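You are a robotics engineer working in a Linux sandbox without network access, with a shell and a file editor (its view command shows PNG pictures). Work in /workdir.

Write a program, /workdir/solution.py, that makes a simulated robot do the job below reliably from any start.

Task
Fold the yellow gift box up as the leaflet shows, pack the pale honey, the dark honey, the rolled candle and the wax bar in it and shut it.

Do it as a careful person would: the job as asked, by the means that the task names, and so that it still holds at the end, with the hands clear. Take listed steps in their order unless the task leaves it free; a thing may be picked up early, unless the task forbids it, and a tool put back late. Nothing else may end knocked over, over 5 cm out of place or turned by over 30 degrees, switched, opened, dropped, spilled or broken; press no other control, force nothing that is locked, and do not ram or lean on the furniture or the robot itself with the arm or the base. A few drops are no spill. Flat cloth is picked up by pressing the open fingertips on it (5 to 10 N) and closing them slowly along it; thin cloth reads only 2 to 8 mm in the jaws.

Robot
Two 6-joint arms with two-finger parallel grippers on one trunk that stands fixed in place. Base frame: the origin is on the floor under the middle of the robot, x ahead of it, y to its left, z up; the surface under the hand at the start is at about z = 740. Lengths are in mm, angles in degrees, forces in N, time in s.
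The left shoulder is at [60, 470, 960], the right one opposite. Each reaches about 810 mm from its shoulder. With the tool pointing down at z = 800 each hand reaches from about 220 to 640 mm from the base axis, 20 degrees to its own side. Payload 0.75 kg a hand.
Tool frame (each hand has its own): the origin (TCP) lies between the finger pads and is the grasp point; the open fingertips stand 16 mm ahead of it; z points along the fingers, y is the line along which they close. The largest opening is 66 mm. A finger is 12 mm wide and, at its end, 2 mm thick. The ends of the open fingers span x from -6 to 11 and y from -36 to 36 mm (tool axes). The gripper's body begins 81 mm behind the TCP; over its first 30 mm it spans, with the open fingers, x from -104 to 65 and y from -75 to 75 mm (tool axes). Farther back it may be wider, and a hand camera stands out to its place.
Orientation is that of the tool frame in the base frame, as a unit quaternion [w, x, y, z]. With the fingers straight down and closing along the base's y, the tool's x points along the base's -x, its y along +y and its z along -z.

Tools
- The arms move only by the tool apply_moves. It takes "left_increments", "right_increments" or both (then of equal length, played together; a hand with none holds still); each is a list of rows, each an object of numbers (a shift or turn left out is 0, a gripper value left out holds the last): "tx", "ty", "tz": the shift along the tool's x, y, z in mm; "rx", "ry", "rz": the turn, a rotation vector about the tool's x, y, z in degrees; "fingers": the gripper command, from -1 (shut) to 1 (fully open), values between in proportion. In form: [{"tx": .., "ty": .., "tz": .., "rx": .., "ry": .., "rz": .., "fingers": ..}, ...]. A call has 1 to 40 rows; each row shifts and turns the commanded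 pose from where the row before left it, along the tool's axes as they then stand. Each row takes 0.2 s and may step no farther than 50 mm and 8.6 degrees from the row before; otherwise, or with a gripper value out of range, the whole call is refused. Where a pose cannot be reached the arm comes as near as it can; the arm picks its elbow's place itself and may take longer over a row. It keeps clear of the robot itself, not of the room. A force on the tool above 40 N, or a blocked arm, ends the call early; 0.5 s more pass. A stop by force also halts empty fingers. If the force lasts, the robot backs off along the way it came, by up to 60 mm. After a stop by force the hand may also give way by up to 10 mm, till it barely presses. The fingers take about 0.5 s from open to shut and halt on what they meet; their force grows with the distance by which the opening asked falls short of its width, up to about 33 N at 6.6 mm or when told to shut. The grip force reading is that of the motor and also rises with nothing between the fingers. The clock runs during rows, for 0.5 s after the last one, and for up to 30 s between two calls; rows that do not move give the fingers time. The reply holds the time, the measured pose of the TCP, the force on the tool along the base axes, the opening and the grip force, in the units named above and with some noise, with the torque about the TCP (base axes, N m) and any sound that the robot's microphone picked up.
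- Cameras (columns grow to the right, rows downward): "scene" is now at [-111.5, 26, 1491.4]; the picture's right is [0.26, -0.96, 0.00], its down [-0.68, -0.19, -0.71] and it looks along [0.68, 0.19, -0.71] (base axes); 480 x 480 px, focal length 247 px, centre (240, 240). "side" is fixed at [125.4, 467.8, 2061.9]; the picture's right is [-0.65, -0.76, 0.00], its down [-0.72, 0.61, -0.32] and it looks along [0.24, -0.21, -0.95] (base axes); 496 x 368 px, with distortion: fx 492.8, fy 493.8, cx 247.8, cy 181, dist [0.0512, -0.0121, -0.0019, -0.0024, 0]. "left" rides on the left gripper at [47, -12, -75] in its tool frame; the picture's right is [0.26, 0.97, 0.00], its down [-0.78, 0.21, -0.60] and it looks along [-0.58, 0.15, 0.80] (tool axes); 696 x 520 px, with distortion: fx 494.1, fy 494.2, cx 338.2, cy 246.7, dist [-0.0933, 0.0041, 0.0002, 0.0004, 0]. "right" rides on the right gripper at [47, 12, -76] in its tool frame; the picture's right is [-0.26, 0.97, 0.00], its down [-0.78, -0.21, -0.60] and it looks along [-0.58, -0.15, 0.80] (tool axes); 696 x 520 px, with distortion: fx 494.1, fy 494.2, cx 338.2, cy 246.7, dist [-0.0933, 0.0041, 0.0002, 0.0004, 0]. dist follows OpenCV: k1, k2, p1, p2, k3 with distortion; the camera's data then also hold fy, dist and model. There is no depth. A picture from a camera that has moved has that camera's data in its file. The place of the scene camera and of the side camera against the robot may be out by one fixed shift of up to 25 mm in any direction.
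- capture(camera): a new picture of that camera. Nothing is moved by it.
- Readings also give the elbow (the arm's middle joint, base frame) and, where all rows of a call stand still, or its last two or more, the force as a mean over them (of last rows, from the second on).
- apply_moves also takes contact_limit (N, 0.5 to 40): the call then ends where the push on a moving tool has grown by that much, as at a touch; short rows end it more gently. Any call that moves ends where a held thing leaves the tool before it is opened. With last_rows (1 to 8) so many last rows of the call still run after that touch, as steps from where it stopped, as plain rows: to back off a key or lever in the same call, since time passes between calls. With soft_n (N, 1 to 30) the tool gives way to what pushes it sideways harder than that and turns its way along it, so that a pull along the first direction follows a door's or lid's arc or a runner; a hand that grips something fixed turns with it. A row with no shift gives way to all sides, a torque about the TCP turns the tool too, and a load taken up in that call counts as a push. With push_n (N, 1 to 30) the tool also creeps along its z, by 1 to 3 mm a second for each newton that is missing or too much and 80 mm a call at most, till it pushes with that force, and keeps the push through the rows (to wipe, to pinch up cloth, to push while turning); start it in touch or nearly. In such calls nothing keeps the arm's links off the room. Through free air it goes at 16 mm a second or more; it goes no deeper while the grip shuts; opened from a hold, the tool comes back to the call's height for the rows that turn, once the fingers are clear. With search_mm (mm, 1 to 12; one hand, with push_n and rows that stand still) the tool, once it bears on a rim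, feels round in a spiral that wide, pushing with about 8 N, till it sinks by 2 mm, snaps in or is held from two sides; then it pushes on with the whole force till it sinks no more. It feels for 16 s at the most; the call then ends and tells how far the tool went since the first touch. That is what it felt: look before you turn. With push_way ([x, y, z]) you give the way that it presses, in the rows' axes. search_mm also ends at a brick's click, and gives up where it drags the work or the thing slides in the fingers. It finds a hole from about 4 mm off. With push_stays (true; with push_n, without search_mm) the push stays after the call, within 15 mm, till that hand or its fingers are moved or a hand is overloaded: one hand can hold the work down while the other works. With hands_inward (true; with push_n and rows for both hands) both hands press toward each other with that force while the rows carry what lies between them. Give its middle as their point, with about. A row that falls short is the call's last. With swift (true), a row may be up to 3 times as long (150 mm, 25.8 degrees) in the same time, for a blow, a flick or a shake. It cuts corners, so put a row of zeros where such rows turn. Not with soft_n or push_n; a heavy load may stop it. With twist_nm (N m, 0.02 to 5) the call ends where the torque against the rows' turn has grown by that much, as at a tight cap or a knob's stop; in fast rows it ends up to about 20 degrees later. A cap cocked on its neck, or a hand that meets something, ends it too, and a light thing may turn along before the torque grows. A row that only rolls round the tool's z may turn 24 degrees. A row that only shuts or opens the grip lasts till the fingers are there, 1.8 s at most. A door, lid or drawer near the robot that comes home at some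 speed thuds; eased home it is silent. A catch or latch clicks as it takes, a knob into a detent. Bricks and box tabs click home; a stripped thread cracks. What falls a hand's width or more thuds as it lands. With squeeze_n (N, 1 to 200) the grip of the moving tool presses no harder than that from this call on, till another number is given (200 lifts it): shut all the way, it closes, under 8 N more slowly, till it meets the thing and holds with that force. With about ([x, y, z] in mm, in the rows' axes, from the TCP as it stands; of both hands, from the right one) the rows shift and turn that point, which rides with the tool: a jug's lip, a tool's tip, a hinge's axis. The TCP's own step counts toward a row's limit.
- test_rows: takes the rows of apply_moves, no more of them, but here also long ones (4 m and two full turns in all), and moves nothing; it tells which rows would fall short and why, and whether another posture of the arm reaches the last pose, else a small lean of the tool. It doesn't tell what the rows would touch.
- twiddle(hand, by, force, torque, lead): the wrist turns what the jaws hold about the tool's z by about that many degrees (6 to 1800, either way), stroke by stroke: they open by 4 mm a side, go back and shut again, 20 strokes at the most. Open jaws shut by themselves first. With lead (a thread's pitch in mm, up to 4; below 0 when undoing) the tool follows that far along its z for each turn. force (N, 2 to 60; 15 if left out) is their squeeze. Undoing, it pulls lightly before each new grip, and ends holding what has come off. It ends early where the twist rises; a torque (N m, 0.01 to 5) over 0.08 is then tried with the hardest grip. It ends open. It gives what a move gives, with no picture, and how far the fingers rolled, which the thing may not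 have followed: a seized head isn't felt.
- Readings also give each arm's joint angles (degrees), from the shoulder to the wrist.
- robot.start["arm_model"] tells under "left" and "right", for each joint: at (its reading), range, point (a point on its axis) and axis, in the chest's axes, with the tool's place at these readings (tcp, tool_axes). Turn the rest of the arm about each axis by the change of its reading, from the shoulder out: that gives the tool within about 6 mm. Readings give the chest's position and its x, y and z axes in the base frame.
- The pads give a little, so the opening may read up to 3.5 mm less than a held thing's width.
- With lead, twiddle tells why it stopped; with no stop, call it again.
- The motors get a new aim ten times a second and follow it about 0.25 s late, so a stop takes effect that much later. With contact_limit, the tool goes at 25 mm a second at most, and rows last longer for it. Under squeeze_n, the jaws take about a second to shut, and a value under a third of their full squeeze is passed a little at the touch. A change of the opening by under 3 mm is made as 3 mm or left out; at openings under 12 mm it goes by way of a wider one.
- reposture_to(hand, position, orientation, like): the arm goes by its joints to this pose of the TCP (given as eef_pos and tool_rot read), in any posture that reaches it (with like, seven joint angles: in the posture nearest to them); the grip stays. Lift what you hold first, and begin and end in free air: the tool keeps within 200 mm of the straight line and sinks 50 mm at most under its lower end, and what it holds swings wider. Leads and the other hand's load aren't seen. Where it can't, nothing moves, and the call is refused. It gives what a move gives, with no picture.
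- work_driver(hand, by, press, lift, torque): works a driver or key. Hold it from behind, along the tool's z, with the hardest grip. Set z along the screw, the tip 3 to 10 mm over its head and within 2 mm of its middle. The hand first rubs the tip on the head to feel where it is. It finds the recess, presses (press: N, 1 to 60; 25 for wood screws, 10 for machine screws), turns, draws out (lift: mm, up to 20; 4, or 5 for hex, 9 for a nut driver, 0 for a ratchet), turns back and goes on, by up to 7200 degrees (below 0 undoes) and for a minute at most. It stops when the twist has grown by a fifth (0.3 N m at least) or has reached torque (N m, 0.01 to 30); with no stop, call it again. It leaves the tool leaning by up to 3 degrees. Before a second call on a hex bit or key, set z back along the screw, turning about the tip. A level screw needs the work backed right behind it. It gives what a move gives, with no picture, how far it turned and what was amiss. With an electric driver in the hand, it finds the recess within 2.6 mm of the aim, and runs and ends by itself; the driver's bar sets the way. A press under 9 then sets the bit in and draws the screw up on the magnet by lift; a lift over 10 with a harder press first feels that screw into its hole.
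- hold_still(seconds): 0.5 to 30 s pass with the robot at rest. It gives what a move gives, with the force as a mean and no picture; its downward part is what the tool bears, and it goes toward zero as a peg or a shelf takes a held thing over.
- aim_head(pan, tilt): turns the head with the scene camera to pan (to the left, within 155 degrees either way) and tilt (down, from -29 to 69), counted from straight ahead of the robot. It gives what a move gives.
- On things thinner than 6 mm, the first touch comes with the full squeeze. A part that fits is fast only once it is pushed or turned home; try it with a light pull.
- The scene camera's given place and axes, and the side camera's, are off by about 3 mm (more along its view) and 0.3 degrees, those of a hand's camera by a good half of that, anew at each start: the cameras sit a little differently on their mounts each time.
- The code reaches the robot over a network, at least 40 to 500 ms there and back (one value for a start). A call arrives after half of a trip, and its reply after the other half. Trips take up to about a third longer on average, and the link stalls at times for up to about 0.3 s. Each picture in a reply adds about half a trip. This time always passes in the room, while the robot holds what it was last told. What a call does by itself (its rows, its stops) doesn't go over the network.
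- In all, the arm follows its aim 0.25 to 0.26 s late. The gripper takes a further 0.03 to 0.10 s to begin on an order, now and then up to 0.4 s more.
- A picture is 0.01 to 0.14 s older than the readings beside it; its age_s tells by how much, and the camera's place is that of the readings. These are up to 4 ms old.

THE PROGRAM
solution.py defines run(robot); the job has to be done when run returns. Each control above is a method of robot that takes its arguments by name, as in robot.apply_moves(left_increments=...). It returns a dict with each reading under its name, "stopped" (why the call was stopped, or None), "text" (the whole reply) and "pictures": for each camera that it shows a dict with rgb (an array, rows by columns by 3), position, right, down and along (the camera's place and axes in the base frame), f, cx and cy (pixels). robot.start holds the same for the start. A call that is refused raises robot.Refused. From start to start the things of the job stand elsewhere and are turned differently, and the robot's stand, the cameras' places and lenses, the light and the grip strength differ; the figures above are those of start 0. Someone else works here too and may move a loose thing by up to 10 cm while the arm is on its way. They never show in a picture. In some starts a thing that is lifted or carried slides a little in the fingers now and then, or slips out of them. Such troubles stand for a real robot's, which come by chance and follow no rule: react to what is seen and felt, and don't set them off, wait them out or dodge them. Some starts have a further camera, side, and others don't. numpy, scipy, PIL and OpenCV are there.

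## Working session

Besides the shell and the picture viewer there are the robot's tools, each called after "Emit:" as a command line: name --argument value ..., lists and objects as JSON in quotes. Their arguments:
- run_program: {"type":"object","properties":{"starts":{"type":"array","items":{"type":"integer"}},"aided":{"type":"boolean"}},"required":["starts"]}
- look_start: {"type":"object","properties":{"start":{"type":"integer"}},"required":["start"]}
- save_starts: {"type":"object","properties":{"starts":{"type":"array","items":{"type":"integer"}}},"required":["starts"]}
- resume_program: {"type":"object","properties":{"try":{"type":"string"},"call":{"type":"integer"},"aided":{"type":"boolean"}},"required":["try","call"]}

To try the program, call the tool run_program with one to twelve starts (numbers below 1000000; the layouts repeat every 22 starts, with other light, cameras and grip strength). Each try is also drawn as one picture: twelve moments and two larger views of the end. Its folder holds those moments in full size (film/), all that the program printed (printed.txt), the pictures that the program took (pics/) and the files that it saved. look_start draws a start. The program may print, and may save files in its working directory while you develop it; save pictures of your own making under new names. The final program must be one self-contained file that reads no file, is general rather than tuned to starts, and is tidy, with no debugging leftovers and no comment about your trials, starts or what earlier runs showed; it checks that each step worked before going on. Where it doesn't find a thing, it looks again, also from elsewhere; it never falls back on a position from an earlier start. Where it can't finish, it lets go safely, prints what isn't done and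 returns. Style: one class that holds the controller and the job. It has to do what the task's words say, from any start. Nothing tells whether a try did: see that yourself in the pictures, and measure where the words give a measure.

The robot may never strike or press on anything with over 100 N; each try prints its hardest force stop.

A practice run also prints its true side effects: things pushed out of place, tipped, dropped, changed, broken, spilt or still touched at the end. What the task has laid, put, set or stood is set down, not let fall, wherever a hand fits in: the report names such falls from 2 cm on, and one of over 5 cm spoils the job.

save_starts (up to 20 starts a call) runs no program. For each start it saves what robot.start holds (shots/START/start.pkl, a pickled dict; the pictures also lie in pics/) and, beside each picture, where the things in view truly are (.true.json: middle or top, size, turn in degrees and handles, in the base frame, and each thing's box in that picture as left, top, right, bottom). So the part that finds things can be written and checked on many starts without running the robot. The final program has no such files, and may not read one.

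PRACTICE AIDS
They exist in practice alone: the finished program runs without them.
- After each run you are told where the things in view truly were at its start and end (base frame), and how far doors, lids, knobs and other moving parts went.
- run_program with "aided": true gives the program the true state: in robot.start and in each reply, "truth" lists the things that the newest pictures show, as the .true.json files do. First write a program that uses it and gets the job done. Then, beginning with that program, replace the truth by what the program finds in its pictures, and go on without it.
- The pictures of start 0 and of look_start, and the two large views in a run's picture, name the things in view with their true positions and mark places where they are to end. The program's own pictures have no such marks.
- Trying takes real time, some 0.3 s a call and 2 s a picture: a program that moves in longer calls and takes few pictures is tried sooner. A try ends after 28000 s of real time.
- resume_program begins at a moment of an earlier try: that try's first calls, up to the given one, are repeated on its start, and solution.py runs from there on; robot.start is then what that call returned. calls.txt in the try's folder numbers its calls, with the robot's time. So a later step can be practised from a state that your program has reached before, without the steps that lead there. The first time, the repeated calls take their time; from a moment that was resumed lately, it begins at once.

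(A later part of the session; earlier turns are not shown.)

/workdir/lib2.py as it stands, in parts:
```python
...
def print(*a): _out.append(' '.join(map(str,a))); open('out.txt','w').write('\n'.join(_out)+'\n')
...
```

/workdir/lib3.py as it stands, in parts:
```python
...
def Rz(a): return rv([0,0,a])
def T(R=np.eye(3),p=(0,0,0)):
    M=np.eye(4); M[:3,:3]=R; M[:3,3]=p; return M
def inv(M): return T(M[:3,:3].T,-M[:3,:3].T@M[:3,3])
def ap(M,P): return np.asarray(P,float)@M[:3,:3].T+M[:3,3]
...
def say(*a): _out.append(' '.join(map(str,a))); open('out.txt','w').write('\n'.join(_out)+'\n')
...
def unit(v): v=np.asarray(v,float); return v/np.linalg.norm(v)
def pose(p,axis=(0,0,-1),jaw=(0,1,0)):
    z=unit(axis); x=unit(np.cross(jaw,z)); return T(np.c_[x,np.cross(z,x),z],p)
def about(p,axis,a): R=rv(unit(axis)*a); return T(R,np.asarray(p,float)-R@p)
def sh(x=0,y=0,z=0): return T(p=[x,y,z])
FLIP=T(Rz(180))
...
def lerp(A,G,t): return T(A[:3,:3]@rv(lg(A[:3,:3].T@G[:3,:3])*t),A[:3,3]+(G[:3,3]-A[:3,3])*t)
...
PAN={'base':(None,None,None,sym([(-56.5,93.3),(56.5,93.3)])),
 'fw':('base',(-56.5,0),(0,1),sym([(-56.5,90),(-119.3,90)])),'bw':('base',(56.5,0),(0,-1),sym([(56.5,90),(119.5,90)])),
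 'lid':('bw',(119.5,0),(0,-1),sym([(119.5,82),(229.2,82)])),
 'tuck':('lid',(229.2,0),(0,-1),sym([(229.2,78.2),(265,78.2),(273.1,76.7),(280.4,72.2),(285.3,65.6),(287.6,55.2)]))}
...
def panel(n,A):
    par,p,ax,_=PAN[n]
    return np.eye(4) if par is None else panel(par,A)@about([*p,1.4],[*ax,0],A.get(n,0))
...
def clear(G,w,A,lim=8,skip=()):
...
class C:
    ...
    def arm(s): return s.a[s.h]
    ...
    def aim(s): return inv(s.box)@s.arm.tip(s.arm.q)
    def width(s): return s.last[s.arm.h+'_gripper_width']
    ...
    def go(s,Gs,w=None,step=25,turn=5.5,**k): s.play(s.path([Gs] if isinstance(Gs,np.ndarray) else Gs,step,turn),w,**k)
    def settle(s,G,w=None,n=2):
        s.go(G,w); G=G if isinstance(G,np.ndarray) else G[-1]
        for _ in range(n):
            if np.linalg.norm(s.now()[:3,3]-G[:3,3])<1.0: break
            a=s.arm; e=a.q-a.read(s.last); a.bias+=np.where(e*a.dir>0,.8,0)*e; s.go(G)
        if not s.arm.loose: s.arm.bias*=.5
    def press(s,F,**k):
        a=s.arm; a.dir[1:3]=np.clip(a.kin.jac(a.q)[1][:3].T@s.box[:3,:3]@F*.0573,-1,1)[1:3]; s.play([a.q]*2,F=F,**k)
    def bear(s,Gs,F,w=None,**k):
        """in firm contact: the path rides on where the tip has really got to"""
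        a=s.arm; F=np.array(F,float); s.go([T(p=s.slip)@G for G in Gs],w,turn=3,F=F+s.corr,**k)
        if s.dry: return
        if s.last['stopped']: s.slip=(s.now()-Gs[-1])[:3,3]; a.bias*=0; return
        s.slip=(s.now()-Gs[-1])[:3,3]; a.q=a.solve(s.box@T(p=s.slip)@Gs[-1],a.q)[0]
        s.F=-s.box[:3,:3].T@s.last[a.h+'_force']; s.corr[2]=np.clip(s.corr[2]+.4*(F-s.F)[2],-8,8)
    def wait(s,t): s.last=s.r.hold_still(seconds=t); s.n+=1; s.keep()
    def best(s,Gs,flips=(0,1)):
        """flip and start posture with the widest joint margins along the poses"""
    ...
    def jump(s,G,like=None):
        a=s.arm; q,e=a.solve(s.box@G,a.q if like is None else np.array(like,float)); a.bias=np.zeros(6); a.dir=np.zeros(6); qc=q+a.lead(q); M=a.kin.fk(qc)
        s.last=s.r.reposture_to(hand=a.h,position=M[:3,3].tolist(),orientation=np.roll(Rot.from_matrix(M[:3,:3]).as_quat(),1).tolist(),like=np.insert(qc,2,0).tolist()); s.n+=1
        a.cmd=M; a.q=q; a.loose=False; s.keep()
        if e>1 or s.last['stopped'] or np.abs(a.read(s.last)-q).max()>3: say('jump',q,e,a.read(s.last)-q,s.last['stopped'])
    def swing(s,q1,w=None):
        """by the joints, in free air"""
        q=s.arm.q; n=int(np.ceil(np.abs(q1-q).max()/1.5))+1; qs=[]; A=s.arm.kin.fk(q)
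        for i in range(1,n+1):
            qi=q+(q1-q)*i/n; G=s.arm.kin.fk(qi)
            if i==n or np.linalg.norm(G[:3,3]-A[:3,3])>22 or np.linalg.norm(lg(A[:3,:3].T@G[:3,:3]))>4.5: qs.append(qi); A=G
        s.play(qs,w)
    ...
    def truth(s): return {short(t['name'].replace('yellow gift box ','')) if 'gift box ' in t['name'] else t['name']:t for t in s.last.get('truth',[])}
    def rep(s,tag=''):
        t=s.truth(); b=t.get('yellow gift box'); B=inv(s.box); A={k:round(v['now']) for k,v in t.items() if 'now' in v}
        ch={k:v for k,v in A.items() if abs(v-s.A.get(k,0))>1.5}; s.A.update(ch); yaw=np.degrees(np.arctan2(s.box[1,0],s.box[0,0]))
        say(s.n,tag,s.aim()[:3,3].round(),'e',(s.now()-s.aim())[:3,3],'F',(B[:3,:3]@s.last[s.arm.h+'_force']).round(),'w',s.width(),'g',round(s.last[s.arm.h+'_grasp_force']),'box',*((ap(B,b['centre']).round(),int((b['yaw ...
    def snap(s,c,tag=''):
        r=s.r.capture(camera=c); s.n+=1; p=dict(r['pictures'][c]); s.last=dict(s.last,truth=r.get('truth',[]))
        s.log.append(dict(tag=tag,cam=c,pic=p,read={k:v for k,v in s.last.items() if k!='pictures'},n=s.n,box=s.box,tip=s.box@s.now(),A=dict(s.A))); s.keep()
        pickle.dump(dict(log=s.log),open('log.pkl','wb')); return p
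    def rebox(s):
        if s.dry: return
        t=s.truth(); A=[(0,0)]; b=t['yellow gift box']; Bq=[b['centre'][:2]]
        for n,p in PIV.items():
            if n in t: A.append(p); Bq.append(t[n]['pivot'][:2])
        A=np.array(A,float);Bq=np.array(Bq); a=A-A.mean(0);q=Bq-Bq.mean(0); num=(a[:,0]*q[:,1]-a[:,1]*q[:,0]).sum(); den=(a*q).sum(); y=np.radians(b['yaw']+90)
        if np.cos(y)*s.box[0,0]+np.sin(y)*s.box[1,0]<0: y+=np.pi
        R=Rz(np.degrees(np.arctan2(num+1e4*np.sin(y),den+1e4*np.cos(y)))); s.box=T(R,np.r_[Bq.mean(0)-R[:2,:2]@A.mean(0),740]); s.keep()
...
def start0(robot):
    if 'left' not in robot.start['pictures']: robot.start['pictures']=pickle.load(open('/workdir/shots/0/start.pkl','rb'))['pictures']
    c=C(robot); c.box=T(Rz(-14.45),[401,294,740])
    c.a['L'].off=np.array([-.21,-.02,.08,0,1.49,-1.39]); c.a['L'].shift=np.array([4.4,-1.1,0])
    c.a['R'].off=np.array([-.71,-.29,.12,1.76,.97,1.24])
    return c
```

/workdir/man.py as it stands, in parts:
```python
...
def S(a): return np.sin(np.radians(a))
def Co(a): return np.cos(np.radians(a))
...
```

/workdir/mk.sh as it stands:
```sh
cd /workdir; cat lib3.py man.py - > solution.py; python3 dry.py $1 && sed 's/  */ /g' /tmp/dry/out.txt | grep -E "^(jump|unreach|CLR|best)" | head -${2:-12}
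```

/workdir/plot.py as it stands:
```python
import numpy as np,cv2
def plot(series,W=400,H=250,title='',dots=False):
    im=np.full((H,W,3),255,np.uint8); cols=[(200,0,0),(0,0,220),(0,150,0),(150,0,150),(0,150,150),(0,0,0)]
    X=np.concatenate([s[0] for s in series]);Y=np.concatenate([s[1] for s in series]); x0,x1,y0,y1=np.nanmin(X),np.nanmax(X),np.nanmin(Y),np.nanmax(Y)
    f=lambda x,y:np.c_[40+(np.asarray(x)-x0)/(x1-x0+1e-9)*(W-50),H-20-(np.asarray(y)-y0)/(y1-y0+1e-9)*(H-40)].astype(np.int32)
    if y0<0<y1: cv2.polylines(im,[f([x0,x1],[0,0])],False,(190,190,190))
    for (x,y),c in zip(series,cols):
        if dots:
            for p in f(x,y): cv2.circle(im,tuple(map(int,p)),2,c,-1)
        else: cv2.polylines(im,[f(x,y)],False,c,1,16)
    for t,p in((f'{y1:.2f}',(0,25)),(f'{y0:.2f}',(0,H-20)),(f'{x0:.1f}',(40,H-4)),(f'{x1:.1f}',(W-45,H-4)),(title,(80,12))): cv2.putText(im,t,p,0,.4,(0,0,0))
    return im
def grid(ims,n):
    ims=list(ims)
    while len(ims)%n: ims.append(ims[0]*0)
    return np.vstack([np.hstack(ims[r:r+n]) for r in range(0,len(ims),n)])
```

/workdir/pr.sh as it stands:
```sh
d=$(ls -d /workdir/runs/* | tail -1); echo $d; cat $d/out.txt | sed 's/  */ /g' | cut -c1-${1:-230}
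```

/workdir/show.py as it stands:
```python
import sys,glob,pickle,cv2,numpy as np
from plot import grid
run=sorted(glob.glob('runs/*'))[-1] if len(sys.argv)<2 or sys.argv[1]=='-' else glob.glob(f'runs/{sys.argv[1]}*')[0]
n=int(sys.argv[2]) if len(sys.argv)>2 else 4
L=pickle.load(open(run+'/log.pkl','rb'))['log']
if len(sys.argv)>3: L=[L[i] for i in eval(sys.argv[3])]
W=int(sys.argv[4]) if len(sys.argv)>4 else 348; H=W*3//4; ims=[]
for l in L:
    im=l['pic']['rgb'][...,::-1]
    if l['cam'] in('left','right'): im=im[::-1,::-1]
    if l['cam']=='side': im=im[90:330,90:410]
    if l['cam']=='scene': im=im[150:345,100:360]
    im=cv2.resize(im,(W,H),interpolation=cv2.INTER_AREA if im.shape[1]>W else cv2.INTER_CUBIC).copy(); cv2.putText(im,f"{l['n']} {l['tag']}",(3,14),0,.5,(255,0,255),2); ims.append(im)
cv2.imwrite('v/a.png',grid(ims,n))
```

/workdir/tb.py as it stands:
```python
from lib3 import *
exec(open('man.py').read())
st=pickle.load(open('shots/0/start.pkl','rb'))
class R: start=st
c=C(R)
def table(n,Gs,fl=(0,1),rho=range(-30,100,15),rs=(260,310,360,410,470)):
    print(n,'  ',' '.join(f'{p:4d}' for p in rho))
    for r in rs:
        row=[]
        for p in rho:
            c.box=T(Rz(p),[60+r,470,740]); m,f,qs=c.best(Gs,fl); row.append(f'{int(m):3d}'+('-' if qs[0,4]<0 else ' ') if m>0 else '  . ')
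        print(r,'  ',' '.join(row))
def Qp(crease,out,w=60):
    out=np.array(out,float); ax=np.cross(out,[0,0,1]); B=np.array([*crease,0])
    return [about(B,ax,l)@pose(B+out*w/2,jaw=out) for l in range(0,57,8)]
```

View /workdir/v/b.png

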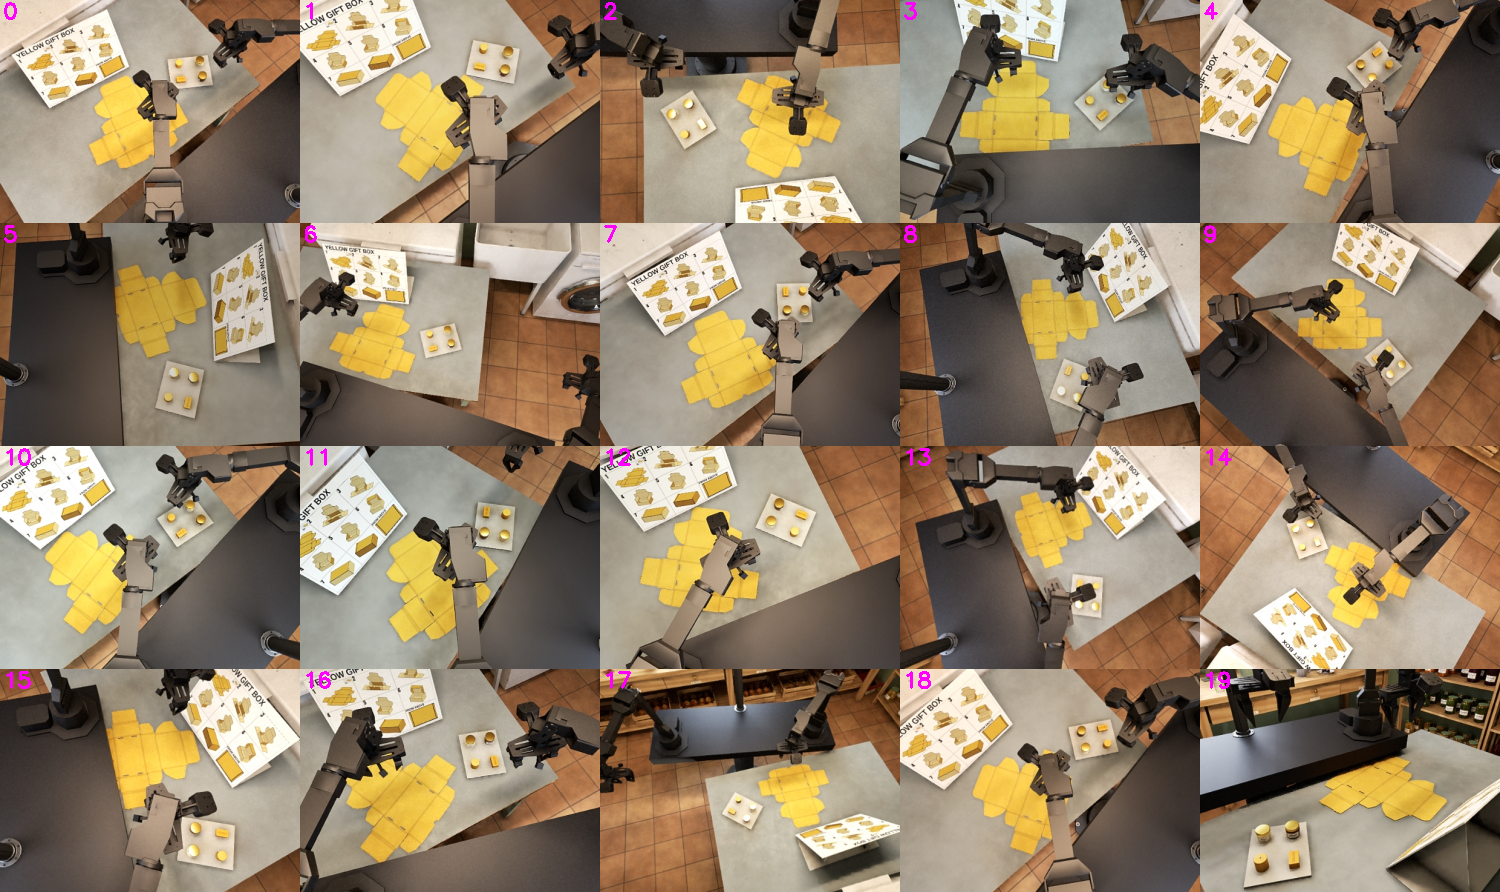

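```bash
cd /workdir && python3 lay.py | cut -c1-110; cat > t13.py <<'E'
from tb import *
table('earpinch',Qp((85,90),(0,1,0)),rs=(240,300,360,420,480),rho=range(-30,100,15))
for sg in(40,52,62):
    G0=pose([101.5,124,1.4],[-Co(sg),-S(sg),0],[0,0,1])
    H=lambda th,e:panel('lbe',dict(bw=th,lbe=e))@G0
    print('sigma',sg)
    for fl in(np.eye(4),FLIP):
      for th in(0,20,40,60,90,120,138):
        ok=[e for e in range(-50,91,5) if not clear(H(th,e)@fl,3,dict(bw=th,lbe=e),lim=5,skip=('lbe',))]
        print(th,(ok[0],ok[-1]) if ok else None,end='; ')
      print()
E
python3 t13.py
```

```text
0 [405.0, 293.0] -14.0 r 388 az -27 rel 13 board [474.0, -84.0] 146.0
1 [457.0, 289.0] 20.0 r 436 az -25 rel 45 board [551.0, -37.0] 132.0
2 [409.0, 413.0] -25.0 r 354 az -9 rel -16 board None None
3 [290.0, 341.0] -4.0 r 264 az -29 rel 25 board [372.0, -36.0] -141.0
4 [371.0, 289.0] 13.0 r 360 az -30 rel 43 board [405.0, -93.0] -16.0
5 [296.0, 276.0] 13.0 r 306 az -39 rel 52 board None None
6 [335.0, 348.0] 0.0 r 301 az -24 rel 24 board None None
7 [428.0, 283.0] -22.0 r 413 az -27 rel 5 board [443.0, -144.0] 44.0
8 [298.0, 207.0] -14.0 r 355 az -48 rel 34 board [324.0, -162.0] 141.0
9 [433.0, 186.0] 39.0 r 469 az -37 rel 76 board [439.0, -135.0] 167.0
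10 [418.0, 264.0] 7.0 r 413 az -30 rel 37 board [350.0, -168.0] 167.0
11 [357.0, 103.0] -23.0 r 472 az -51 rel 28 board [316.0, -238.0] 21.0
12 [381.0, 286.0] -29.0 r 370 az -30 rel 1 board None None
13 [354.0, 410.0] 0.0 r 300 az -12 rel 12 board None None
14 [307.0, 408.0] 17.0 r 255 az -14 rel 31 board [374.0, 50.0] 152.0
15 [255.0, 295.0] -4.0 r 262 az -42 rel 38 board None None
16 [367.0, 253.0] 41.0 r 376 az -35 rel 76 board [508.0, -70.0] -94.0
17 [384.0, 300.0] 6.0 r 366 az -28 rel 34 board None None
18 [406.0, 238.0] 21.0 r 417 az -34 rel 55 board None None
19 [269.0, 339.0] 17.0 r 247 az -32 rel 49 board None None
earpinch     -30  -15    0   15   30   45   60   75   90
240     27   29   31   30   27   23   19   14   10 
300     30   29   27   26   26   26   24   20   16 
360     23   23   21   19   19   19   20   21   22 
420     12   15   13   10    9   10   11   13   15 
480      .    .    0    .    .    .    .    0    4 
sigma 40
0 (50, 90); 20 (50, 90); 40 (50, 90); 60 (50, 90); 90 (-50, 90); 120 (-50, -35); 138 (-50, -35); 
0 (75, 90); 20 (20, 90); 40 (5, 90); 60 (-45, 90); 90 (-50, 90); 120 (-50, 35); 138 (-50, 5); 
sigma 52
0 (40, 90); 20 (25, 90); 40 (10, 90); 60 (5, 90); 90 (-50, 90); 120 (-50, -5); 138 (-50, -5); 
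0 (45, 90); 20 (25, 90); 40 (5, 90); 60 (-25, 90); 90 (-50, 90); 120 (-50, 10); 138 (-50, -5); 
sigma 62
0 (40, 90); 20 (25, 90); 40 (15, 90); 60 (15, 90); 90 None; 120 (-50, -15); 138 (-50, -15); 
0 (40, 90); 20 (25, 90); 40 (10, 90); 60 (-10, 90); 90 (-50, 90); 120 (-50, 0); 138 (-50, -10); 
```

```bash
cd /workdir && cp man.py man_old.py && cat > man.py <<'E'
class Halt(Exception): pass
def run(robot):
    try: job(robot)
    except Halt as e: say('HALT',e)
def S(a): return np.sin(np.radians(a))
def Co(a): return np.cos(np.radians(a))
I4=np.eye(4)
def need(c,k,lo,hi=999):
    if not c.dry and not lo<=c.A.get(k,0)<=hi: c.snap('side'); c.snap('left'); raise Halt(f'{k} {c.A.get(k,0)}')
def plan(c,Gs,flips=(0,1),tag=''):
    m,f,qs=c.best(Gs,flips); say('best',tag,round(m),f,qs[0].round())
    if m<2: raise Halt('margin')
    return (FLIP if f else I4),qs[0]
def see(c,tag=''): c.snap('side',tag); c.rep(tag); c.rebox()
def steer(c,goal,F=18):
    a,b=np.array([66,136,2.8]),np.array([110,97,2.8]); G=pose((a+b)/2,jaw=a-b); w=np.linalg.norm(a-b)-2; D=inv(c.box)@goal
    path=[lerp(I4,D,t)@G for t in np.linspace(0,1,7)]; X,q=plan(c,[sh(z=60)@G]+path); path=[P@X for P in path]
    c.swing(q,w); c.settle(sh(z=6)@path[0]); c.go(path[0],step=2); c.press([0,0,-F]); c.rep('press'); c.slip=np.zeros(3); c.corr=np.zeros(3)
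    for P in path[1:]: c.go(P,step=8,turn=2,F=[0,0,-F]); c.rep('drag')
    c.go([sh(z=6)@path[-1],sh(z=60)@path[-1]],step=10); c.box=goal; see(c,'steered')
def straddle(c,crease,out,w,then,flips,back=4,l0=-2.6,N=21):
    """jaws across a crease: one fingertip on the card behind it, the other beyond the flap's edge"""
    out=np.array(out,float); ax=np.cross(out,[0,0,1]); B=np.array([*crease,0])-out*back
    def Q0(z,l,w): return about(B+[0,0,z]-out*(2 if l>0 else 0),ax,l)@pose(B+[0,0,z]+out*w/2,jaw=out)
    X,q=plan(c,[Q0(70,0,66)]+then(Q0),flips); Q=lambda *a:Q0(*a)@X
    c.swing(q,w); c.settle(Q(8,l0,w)); c.go(Q(2.6,l0,w),step=2); c.press([0,0,-N]); c.slip=np.zeros(3); c.corr=np.zeros(3)
    return Q
def stroke(c,crease,out,name,L,rest=0,to=52,flips=(0,1),N=21,H=4,sq=10,da=8,gap=2,back=4):
    out=np.array(out,float); reach=L*Co(rest)+1.4*S(rest); w0=min(66,reach+back+gap+(4 if rest else 0)); back=min(back,w0-reach-gap); l0=-2.6
    Q=straddle(c,crease,out,w0,lambda Q:[Q(2.8,l,62) for l in range(0,to,5)],flips,back,l0,N); FH=np.array([0,0,-N])-out*H
    def note(a): return f"{a}:{c.truth().get(name,{}).get('now',0):.0f},{c.width():.1f},g{c.last['left_grasp_force']:.0f},F{c.F@out:.0f},{-c.F[2]:.0f},s{c.slip@out:.1f}"
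    w1=back+reach-1; c.bear([Q(2.4,l0,u) for u in np.interp(range(7),[0,4],[w0,w1])],FH,w1-(8 if rest else 2),squeeze_n=7); tr=[note('sq')]; w=c.width() if not c.dry else w1
    for a in np.r_[3,10:to-3:da,to]:
        c.bear([Q(2.4,a,w)],FH,w-7,squeeze_n=sq if 3<a<20 else 8); tr.append(note(a))
        if (c.width()<w-5.5 and c.last['left_grasp_force']<2.5 or c.last['stopped']) and not c.dry: tr.append('LOST'); break
    else: c.wait(3)
    say(*tr); P=T(p=c.slip)@Q(2.4,a,min(66,w+6)); c.go([sh(z=1)@P,sh(z=3)@P,sh(z=5)@P],min(66,w+6)); c.go([P@sh(z=-30),Q(80,0,60)],66)
    if c.arm.loose: c.jump(Q(80,0,60))
    see(c,name)
def upright(c,crease,out,name,L,rest,then,flips=(0,1),N=16):
    """closes the jaws on a half-raised flap; gives the tool's pose in the flap's frame"""
    w0=min(66,L*Co(rest)+14); Q=straddle(c,crease,out,w0,then,flips,4,-1,N); ws=np.linspace(w0,3,14)
    for i in(0,7): c.bear([Q(2.4,-1,u) for u in ws[i:i+7]],[0,0,-N],ws[i:i+7],squeeze_n=10); c.rep('close')
    G=T(p=c.slip)@Q(3.4,0,2.8); c.go([G]*3,0,squeeze_n=200); c.rep('grip')
    c.box=c.box@sh(*(G[:3,3]-[*crease,0])[:2]); return Q(3.4,0,8)
def frontwall(c,Y=-40):
    cr,out=(-56.5,Y),(-1,0,0)
    for k in range(4):
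        r=c.A.get('fw',0) if not c.dry else [0,27,45][k]
        if r>40: break
        stroke(c,cr,out,'fw',62.8,r if r>3 else 0)
    need(c,'fw',40); G=upright(c,cr,out,'fw',62.8,r,lambda Q:[Q(3,l,3) for l in range(0,51,5)])
    H=lambda th:about([-56.5,0,1.4],[0,1,0],th-90)@G
    for th in(110,125,140): c.go(H(th),turn=3); c.rep(th)
    c.wait(4); c.rep('held'); c.go(H(84),turn=3); c.go([H(84)]*2,24); c.go([H(84)@sh(z=-75),sh(z=100)@H(88)]); see(c,'off')
def backwall(c,s=1,sg=52):
    n='lbe' if s>0 else 'rbe'
    for k in range(3):
        r=c.A.get(n,0) if not c.dry else [0,27,45][k]
        if r>24: break
        stroke(c,(85,90*s),(0,s,0),n,52.7,r if r>3 else 0,to=56,N=22)
    need(c,n,24); G0=pose([98,122*s,1.4],[-Co(sg),-s*S(sg),0],[0,0,1])
    H0=lambda th,e,dz=0:sh(z=dz)@panel(n,{'bw':th,n:e})@G0
    path=[(0,48,0),(20,42,0),(40,33,0),(60,22,0),(80,8,-1),(100,-5,-2),(120,-17,-2),(130,-20,-2),(139,-22,-2)]
    X,q=plan(c,[sh(z=60)@H0(0,48)@sh(z=-50)]+[H0(*p) for p in path]); H=lambda *a:H0(*a)@X; pre=H(0,48)
    c.swing(q,54); c.settle([pre@sh(z=-50),pre]); c.rep('at'); c.snap('left'); c.go([pre]*5,[54,0],squeeze_n=200); c.rep('grip')
    for p in path[1:]: c.go(H(*p),turn=3); c.rep(p[0])
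    c.wait(4); c.rep('held'); c.snap('side')
    c.go([H(120,-15,-1),H(86,0)],turn=3); c.go([H(86,0)]*2,24); c.rep('open'); c.go(H(86,0)@sh(z=-60)); see(c,'off')
E
./mk.sh <<'E'
def job(robot):
    c=start0(robot); c.jump(c.aim())
    steer(c,T(Rz(25),[375,390,740]))
    frontwall(c); need(c,'fw',70)
    backwall(c)
E
```

```text
dry ok 106
best 32 1 [ 11. 31. 92. 0. 55. -134.]
best 28 1 [ 32. 7. 132. 0. 40. -32.]
best 28 1 [ 32. 7. 131. 0. 40. -32.]
best 24 0 [ 31. 6. 133. 0. 40. 147.]
best 25 0 [-11. 15. 119. 0. 44. 15.]
best 19 0 [-30. 44. 76. 29. 105. 157.]
```

Emit:
resume_program --try "026_start0" --call 1 --aided true

```text
start 0: the program ran to its end; ended at 242 s after 125 calls; force stops 0; side effects: none; picture: runs/044_start0/film.png
truly, at the start (base frame, mm): yellow gift box middle [401.0, 294.0, 741.0], turned -104.0 degrees; pale honey middle [479.0, -148.0, 767.0], turned 146.0 degrees; yellow gift box inside top [405.0, 293.0, 743.0], turned -104.0 degrees; dark honey middle [413.0, -103.0, 767.0], turned 146.0 degrees; rolled candle middle [536.0, -65.0, 765.0], turned 146.0 degrees; wax bar middle [469.0, -20.0, 758.0], turned -124.0 degrees; yellow gift box right outer wall middle [370.0, 173.0, 741.0], turned to -0.0 degrees (shut 90.0, open 0.0); yellow gift box right front ear middle [288.0, 204.0, 741.0], turned to -0.0 degrees (shut 90.0, open 0.0); honey gift fittings board middle [474.0, -84.0, 744.0], turned 146.0 degrees; yellow gift box right wall top middle [361.0, 139.0, 741.0], turned to 0.0 degrees (shut 90.0, open 0.0); yellow gift box front wall middle [316.0, 316.0, 741.0], turned to 0.0 degrees (shut 90.0, open 0.0); yellow gift box right back ear middle [456.0, 161.0, 741.0], turned to 0.0 degrees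 (shut 90.0, open 0.0); yellow gift box right inner wall middle [353.0, 106.0, 741.0], turned to 0.0 degrees (shut 90.0, open 0.0); yellow gift box back wall middle [486.0, 272.0, 741.0], turned to -0.0 degrees (shut 90.0, open 0.0); yellow gift box left front ear middle [345.0, 427.0, 741.0], turned to -0.0 degrees (shut 90.0, open 0.0); yellow gift box left outer wall middle [432.0, 415.0, 741.0], turned to -0.0 degrees (shut 90.0, open 0.0)
truly, at the end (base frame, mm): yellow gift box middle [418.0, 388.0, 741.0], turned -74.0 degrees; pale honey middle [479.0, -148.0, 767.0], turned 146.0 degrees; yellow gift box inside top [422.0, 389.0, 743.0], turned -74.0 degrees; dark honey middle [413.0, -103.0, 767.0], turned 146.0 degrees; rolled candle middle [536.0, -65.0, 765.0], turned 146.0 degrees; wax bar middle [469.0, -20.0, 758.0], turned -124.0 degrees; yellow gift box left back ear middle [446.0, 516.0, 771.0], turned to 2.9 degrees (shut 90.0, open 0.0); yellow gift box left lid wing middle [478.0, 515.0, 854.0], turned to 0.6 degrees (shut 90.0, open 0.0); yellow gift box left inner wall middle [364.0, 575.0, 742.0], turned to -0.1 degrees (shut 90.0, open 0.0); yellow gift box left wall top middle [374.0, 542.0, 742.0], turned to 0.1 degrees (shut 90.0, open 0.0); yellow gift box left outer wall middle [383.0, 508.0, 742.0], turned to 0.4 degrees (shut 90.0, open 0.0); yellow gift box left front ear middle [323.0, 480.0, 770.0], turned to -0.8 degrees (shut 90.0, open 0.0); yellow gift box lid middle [507.0, 414.0, 853.0], turned to -9.3 degrees (shut 90.0, open 0.0); yellow gift box back wall middle [480.0, 406.0, 772.0], turned to 76.6 degrees (shut 90.0, open 0.0); yellow gift box tuck flap middle [534.0, 422.0, 931.0], turned to 8.7 degrees (shut 90.0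, open 0.0); yellow gift box front wall middle [356.0, 370.0, 771.0], turned to 73.3 degrees (shut 90.0, open 0.0)
truly, parts that move: yellow gift box right outer wall turns from 90 (shut) to 0 (open) degrees: -0 at the start, -0 to 2.6 on the way, 0.3 at the end; yellow gift box right front ear turns from 90 (shut) to 0 (open) degrees: -0 at the start, -0.8 to 0.1 on the way, -0.8 at the end; yellow gift box right wall top turns from 90 (shut) to 0 (open) degrees: 0 at the start, 0 to 0.2 on the way, -0 at the end; yellow gift box front wall turns from 90 (shut) to 0 (open) degrees: 0 at the start, 0 to 128 on the way, 73.3 at the end; yellow gift box right back ear turns from 90 (shut) to 0 (open) degrees: 0 at the start, -0.1 to 0.7 on the way, -0 at the end; yellow gift box right inner wall turns from 90 (shut) to 0 (open) degrees: 0 at the start, 0 to 0.2 on the way, 0.1 at the end; yellow gift box back wall turns from 90 (shut) to 0 (open) degrees: -0 at the start, -2.1 to 137.6 on the way, 76.6 at the end; yellow gift box left front ear turns from 90 (shut) to 0 (open) degrees: -0 at the start, -0.8 to -0 on the way, -0.8 at the end
```

```bash
cd /workdir; ./pr.sh 260; python3 show.py - 4
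```

```text
/workdir/runs/044_start0
best 32 1 [ 11. 31. 92. 0. 55. -134.]
6 press [ 88. 116. 3.] e [ 0.2 -1.2 -0.5] F [ 1. -0. 19.] w 56.9 g 0 box [ 0. -0. 2.] 0 0 
7 drag [ 66. 140. 3.] e [ 2.8 -8.1 -0.2] F [12. -4. 12.] w 56.2 g 0 box [-5. 7. 1.] 5 0 
8 drag [ 43. 162. 3.] e [ 3.4 -7.1 -0.1] F [10. -4. 10.] w 56.3 g 0 box [-11. 17. 2.] 11 0 
9 drag [ 19. 183. 3.] e [ 2.6 -6. -0.3] F [11. -2. 11.] w 56.2 g 0 box [-19. 31. 1.] 17 0 
10 drag [ -5. 201. 3.] e [ 2.8 -5.4 -0.2] F [10. -1. 9.] w 56.2 g 0 box [-25. 45. 2.] 23 0 
11 drag [-30. 218. 3.] e [ 3.8 -4.9 -0. ] F [11. -2. 11.] w 56.2 g 0 box [-33. 59. 2.] 28 0 
12 drag [-55. 232. 3.] e [ 3.7 -4.3 -0.4] F [11. -0. 10.] w 56.2 g 0 box [-42. 74. 2.] 34 0 
14 steered [ 88. 116. 63.] e [ 0.8 0.7 -0.2] F [-1. -1. -6.] w 57.1 g 0 box [ -2. -12. 2.] -5 0 
best 28 1 [ 34. 7. 131. 0. 40. -35.]
sq:0,63.0,g7,F-7,23,s1.5 3:5,61.9,g6,F-6,14,s0.9 10:12,61.6,g8,F-8,18,s0.7 18:20,60.8,g9,F-9,18,s0.7 26:28,60.3,g7,F-10,21,s0.7 34:36,60.3,g7,F-9,20,s0.9 42:44,60.3,g7,F-10,22,s0.8 52:54,60.5,g8,F-10,21,s0.7
32 fw [-85. -40. 80.] e [ 0.4 -0.1 -0.6] F [ 6. -5. -3.] w 66.1 g 0 box [ -3. -0. 109.] 0 33 fw=27
best 28 1 [ 34. 7. 131. 0. 40. -35.]
sq:14,64.1,g4,F-12,26,s3.4 3:14,56.5,g1,F-2,14,s-1.1 LOST
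43 fw [-82. -40. 80.] e [ 0.3 0. -0.4] F [ 0. 1. -6.] w 66.1 g 0 box [20. -3. 8.] -1 6 fw=21 bw=-2
best 26 0 [ 30. 8. 130. 0. 40. 140.]
sq:22,60.8,g6,F-7,24,s-0.2 3:27,60.3,g10,F-10,20,s-0.1 10:34,59.8,g8,F-9,18,s-0.1 18:41,56.3,g8,F-9,18,s1.2 26:48,56.0,g6,F-10,21,s1.3 34:56,55.6,g5,F-9,19,s1.6 42:64,54.5,g3,F-10,20,s2.1 52:75,54.4,g3,F-10,21,s2.4
61 fw [-82. -40. 80.] e [-0.2 -0.7 -1. ] F [ 5. -4. -3.] w 66.1 g 0 box [22. 3. 7.] 0 5 fw=40 bw=0
best 24 0 [ 27. 10. 127. 0. 41. 137.]
sq:44,44.1,g1,F-6,20,s-3.6 3:56,38.2,g0,F-10,23,s-2.6 LOST
72 fw [-82. -40. 80.] e [ 0.2 0.9 -2.7] F [ 5. -5. -4.] w 66.1 g 0 box [3. 1. 4.] 0 3 
best 19 0 [ 26. 10. 127. 0. 42. 136.]
79 close [-72. -39. 2.] e [ 0. -0. -0.] F [-10. 7. 19.] w 35.6 g 0 box [-2. -0. 2.] 0 0 fw=54 bw=5
80 close [-60. -39. 2.] e [-0. 0. 0.] F [-11. 6. 20.] w 10.8 g 0 box [-2. -0. 2.] 0 0 fw=78
81 grip [-60. -39. 4.] e [ 0.9 -0.1 -0.6] F [-4. 3. 3.] w 2.0 g 33 box [-2. -1. 2.] 0 0 fw=89
82 110 [-56. -40. 3.] e [ 1.2 -0.3 1.6] F [-6. 2. 6.] w 2.3 g 33 box [ 3. -2. 2.] 0 1 fw=103
83 125 [-55. -40. 3.] e [ 3.8 -1.5 9.9] F [-11. 6. 20.] w 2.5 g 33 box [ 4. -3. 6.] 0 5 fw=112 bw=8
84 140 [-55. -40. 3.] e [ 6.4 -2.2 13.7] F [-12. 6. 24.] w 3.2 g 33 box [ 6. -3. 8.] 0 6 fw=125
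85 held [-55. -40. 3.] e [ 6.4 -2.2 10.6] F [-2. 1. 17.] w 2.5 g 33 box [ 6. -3. 6.] 0 5 fw=128
89 off [-57. -40. 103.] e [ 1.9 -0.2 0.9] F [ 0. -1. -5.] w 23.8 g 0 box [ 4. -1. 4.] 0 2 fw=74 bw=2
best 20 0 [ -9. 23. 106. 0. 50. 12.]
102 STOP stopped in row 2 (left hand): the held thing left the tool; the commanded pose is now the measured one
sq:1,56.2,g8,F-6,22,s0.9 3:7,56.0,g9,F-7,22,s0.3 10:14,55.6,g10,F-7,23,s0.2 18:23,55.1,g8,F-8,21,s0.1 26:32,54.5,g6,F-9,18,s-0.1 34:40,53.3,g7,F-9,21,s-0.0 42:49,52.6,g5,F-9,22,s0.2 50:56,51.1,g5,F-9,22,s0.7 56:60,49.3,g1,F-9,22,s1.2 LOST
106 lbe [ 85. 116. 80.] e [ 3.8 -0.2 7. ] F [-2. -0. 2.] w 66.1 g 0 box [ 2. -4. 3.] 0 2 lbe=29 lid=-6 tuck=9
best 7 0 [-25. 58. 49. 31. 116. 164.]
109 at [ 98. 111. 25.] e [-0.4 -0.4 -0.2] F [11. 2. -5.] w 54.2 g 0 box [ 0. -0. 3.] 0 2 
111 grip [ 98. 111. 25.] e [-0.4 -1.2 -0.6] F [-11. -1. 4.] w 1.8 g 33 box [ 2. -3. 2.] 0 0 lbe=48 bw=0 lid=-1
112 20 [ 88. 114. 36.] e [-0.1 0.1 0.4] F [ 9. 2. -3.] w 2.0 g 33 box [ 2. -2. 2.] 1 1 lbe=42 bw=18 lid=-9
113 40 [ 77. 117. 41.] e [0.6 0.5 0.4] F [ 8. 1. -4.] w 2.0 g 33 box [ 2. -2. 2.] 1 0 lbe=32 bw=38
114 60 [ 67. 120. 43.] e [ 0.8 0.5 -0.1] F [ 7. 2. -3.] w 2.0 g 33 box [ 3. -2. 2.] 1 0 lbe=20 bw=58
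115 80 [ 59. 122. 42.] e [ 0.8 -1.5 1.2] F [3. 1. 5.] w 2.0 g 33 box [ 2. -3. 3.] 0 1 lbe=8 bw=78
116 100 [ 52. 122. 41.] e [ 1.2 -1.5 2.9] F [ 4. 1. -0.] w 2.0 g 33 box [ 2. -3. 2.] 0 1 lbe=-7 bw=98
117 120 [ 44. 121. 40.] e [ 1.4 -2.1 2.7] F [3. 3. 1.] w 2.0 g 33 box [ 2. -3. 3.] 0 1 lbe=-18 bw=118
118 130 [ 38. 120. 38.] e [ 1.4 -1.2 2.2] F [ 5. -1. -2.] w 1.8 g 33 box [ 1. -1. 1.] -1 0 bw=129
119 139 [ 33. 120. 36.] e [ 1.6 -1.1 2.4] F [ 3. 1. -2.] w 2.0 g 34 box [ 1. -1. 1.] -1 0 lbe=-20 bw=138
120 held [ 33. 120. 36.] e [ 1.7 -1. 2.3] F [ 4. 0. -2.] w 1.8 g 33 box [ 1. -1. 2.] -1 0 
123 open [ 59. 122. 43.] e [-0.2 -0.3 -1.5] F [-7. -1. 2.] w 23.8 g 0 box [-4. 1. 2.] -3 0 lbe=3 bw=77
125 off [ 62. 169. 80.] e [ 0.2 -0.4 -0.9] F [-1. -2. -5.] w 23.8 g 0 box [-4. 1. 1.] -3 0 
```

View /workdir/v/a.png

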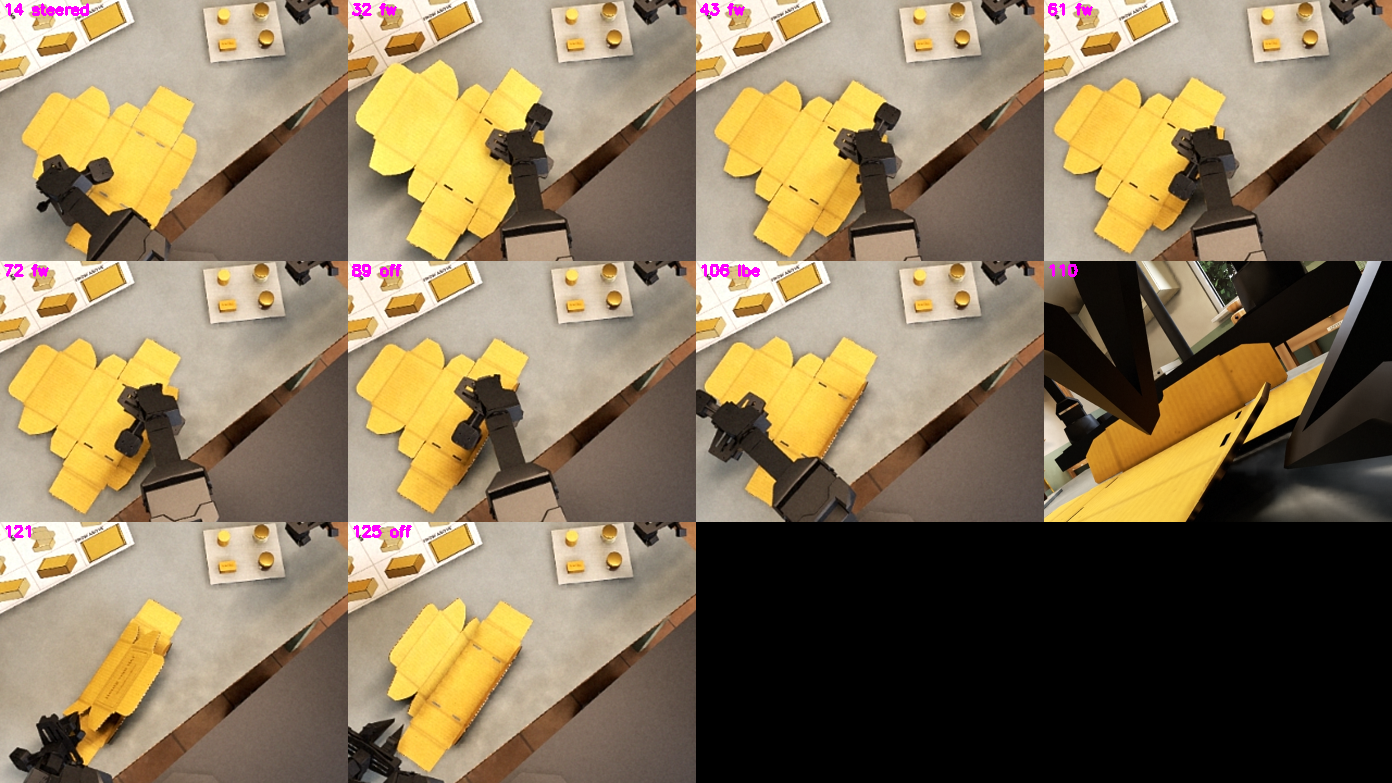

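```bash
cd /workdir && tail -3 runs/044_start0/calls.txt; cat > t13.py <<'E'
from tb import *
A0=dict(fw=80,bw=80,lid=-5)
for n,sx,s in(('lfe',-1,1),('rfe',-1,-1),('lbe',1,1),('rbe',1,-1)):
  for sg in((-20,0,20) if sx<0 else (30,45,60)):
    G0=pose([82*sx,117*s,1.4],[-Co(sg)*sx,-s*S(sg),0],[0,0,1])
    for f,fl in enumerate((I4,FLIP)):
        Gs=[panel(n,dict(A0,**{n:e}))@G0@fl for e in range(0,151,15)]
        cl={e:clear(G,3,dict(A0,**{n:e}),lim=3,skip=(n,)) for e,G in zip(range(0,151,15),Gs)}
        bad={e:list(v) for e,v in cl.items() if v}
        row=[]
        for p in range(-30,100,15):
            c.box=T(Rz(p),[60+340,470,740]); m,_,qs=c.best(Gs[:10] if sx>0 else Gs,(0,)); row.append(f'{int(m):3d}' if m>0 else '  .')
        print(n,sg,f,' '.join(row),sorted(bad),{x for v in bad.values() for x in v})
E
python3 t13.py
```

```text
124 239.8 s apply_moves
125 241.3 s apply_moves
126 241.7 s capture
lfe -20 0   .   .   .   .   .   0  14  21  29 [0, 15, 30, 45, 60, 75, 90, 105, 120, 135, 150] {'fm/fw', 'fp/fw'}
lfe -20 1   3   2   8  12  11   9  13   4   . [0, 15, 30, 45, 60, 75, 90, 105, 120, 135, 150] {'fm/fw', 'fp/fw'}
lfe 0 0   7   6   1   .   3  13  20  26  32 [105, 120, 135, 150] {'fp/fw'}
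lfe 0 1  28  23  19  16  13  15  15  13   9 [105, 120, 135, 150] {'fm/fw'}
lfe 20 0   .   .   .   .   .   .   .   .   4 [150] {'fp/fw'}
lfe 20 1  25  30  34  32  23  14   8   .   . [75, 90, 105, 120, 150] {'mount/llw', 'fm/fw', 'mount/lid'}
rfe -20 0  11  12   8   2   3   8  14  12   8 [0, 15, 30, 45, 60, 75, 90, 105, 120, 135, 150] {'fm/fw', 'fp/fw'}
rfe -20 1   .   .   .   .   .   .  11  19  26 [0, 15, 30, 45, 60, 75, 90, 105, 120, 135, 150] {'fm/fw', 'fp/fw'}
rfe 0 0  13  16  19  23  28  33  26  14   5 [105, 120, 135, 150] {'fp/fw'}
rfe 0 1   3   .   1   6   7   8   7   6  14 [105, 120, 135, 150] {'fm/fw'}
rfe 20 0  23  32  34  30  25  21  18  17  13 [75, 90, 105, 120, 150] {'mount/rlw', 'mount/lid', 'fp/fw'}
rfe 20 1   .   .   .   .   .   .   .   0   8 [150] {'fm/fw'}
lbe 30 0   .   .   .   .   .   .   .   .   . [0, 15, 30, 45, 60, 135, 150] {'cam/llw', 'fm/llw', 'fp/bw', 'fp/lid', 'cam/lid', 'fp/llw', 'rail/lid'}
lbe 30 1  13  13  12  10   8   5   .   4   7 [0, 15, 30, 45, 60, 75, 90, 105, 120, 135, 150] {'fm/llw', 'wrist/lid', 'mount/lid', 'mount/tuck', 'mount/llw', 'fm/lid', 'fm/bw', 'rail/llw', 'fp/llw', 'rail/lid'}
lbe 45 0   .   .   .   .   .   .   .   .   . [0, 15, 30, 105, 120, 135, 150] {'cam/llw', 'rail/lid', 'mount/fw'}
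lbe 45 1   .   5  12  13  17  21  15   9   3 [0, 15, 30, 75, 90, 135, 150] {'cam/fw', 'mount/lid', 'mount/tuck', 'mount/llw', 'rail/lid', 'cam/lfe'}
lbe 60 0   .   .   .   .   .   .   .   .   . [0, 15, 30, 45, 60, 75, 90, 105, 120, 135, 150] {'mount/fw', 'mount/table', 'mount/liw', 'rail/bw', 'mount/lfe', 'rail/lid', 'mount/base'}
lbe 60 1   .   .   6  17  20  15  10   5   . [60, 75, 90, 105, 120, 135, 150] {'rail/lid', 'cam/lfe', 'cam/fw', 'rail/bw'}
rbe 30 0   8  10  12  13  13   9   6   7   7 [0, 15, 30, 45, 60, 75, 90, 105, 120, 135, 150] {'fp/bw', 'wrist/lid', 'mount/lid', 'fp/lid', 'mount/tuck', 'rail/rlw', 'fp/rlw', 'rail/lid', 'mount/rlw', 'fm/rlw'}
rbe 30 1   .   .   .   .   .   .   4   4   7 [0, 15, 30, 45, 120, 135, 150] {'cam/rlw', 'fm/lid', 'fp/rlw', 'rail/lid', 'fm/bw', 'cam/lid', 'fm/rlw'}
rbe 45 0  17  13  12   5   .   .   .   .   . [0, 15, 30, 90, 105, 120, 135, 150] {'cam/fw', 'mount/lid', 'mount/tuck', 'mount/rlw', 'cam/rfe', 'rail/lid'}
rbe 45 1   .   .   .   .   .   .   .   .   . [0, 15, 105, 120, 135, 150] {'cam/lid', 'cam/rlw', 'rail/lid', 'mount/fw'}
rbe 60 0  20  17   6   .   .   .   .   .   . [60, 75, 90, 105, 120, 135, 150] {'cam/rfe', 'rail/lid', 'cam/fw', 'rail/bw'}
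rbe 60 1   .   .   .   .   .   .   .   .   . [0, 15, 30, 45, 60, 75, 90, 105, 120, 135, 150] {'mount/fw', 'mount/table', 'mount/riw', 'rail/bw', 'mount/rfe', 'rail/lid', 'mount/base'}
```

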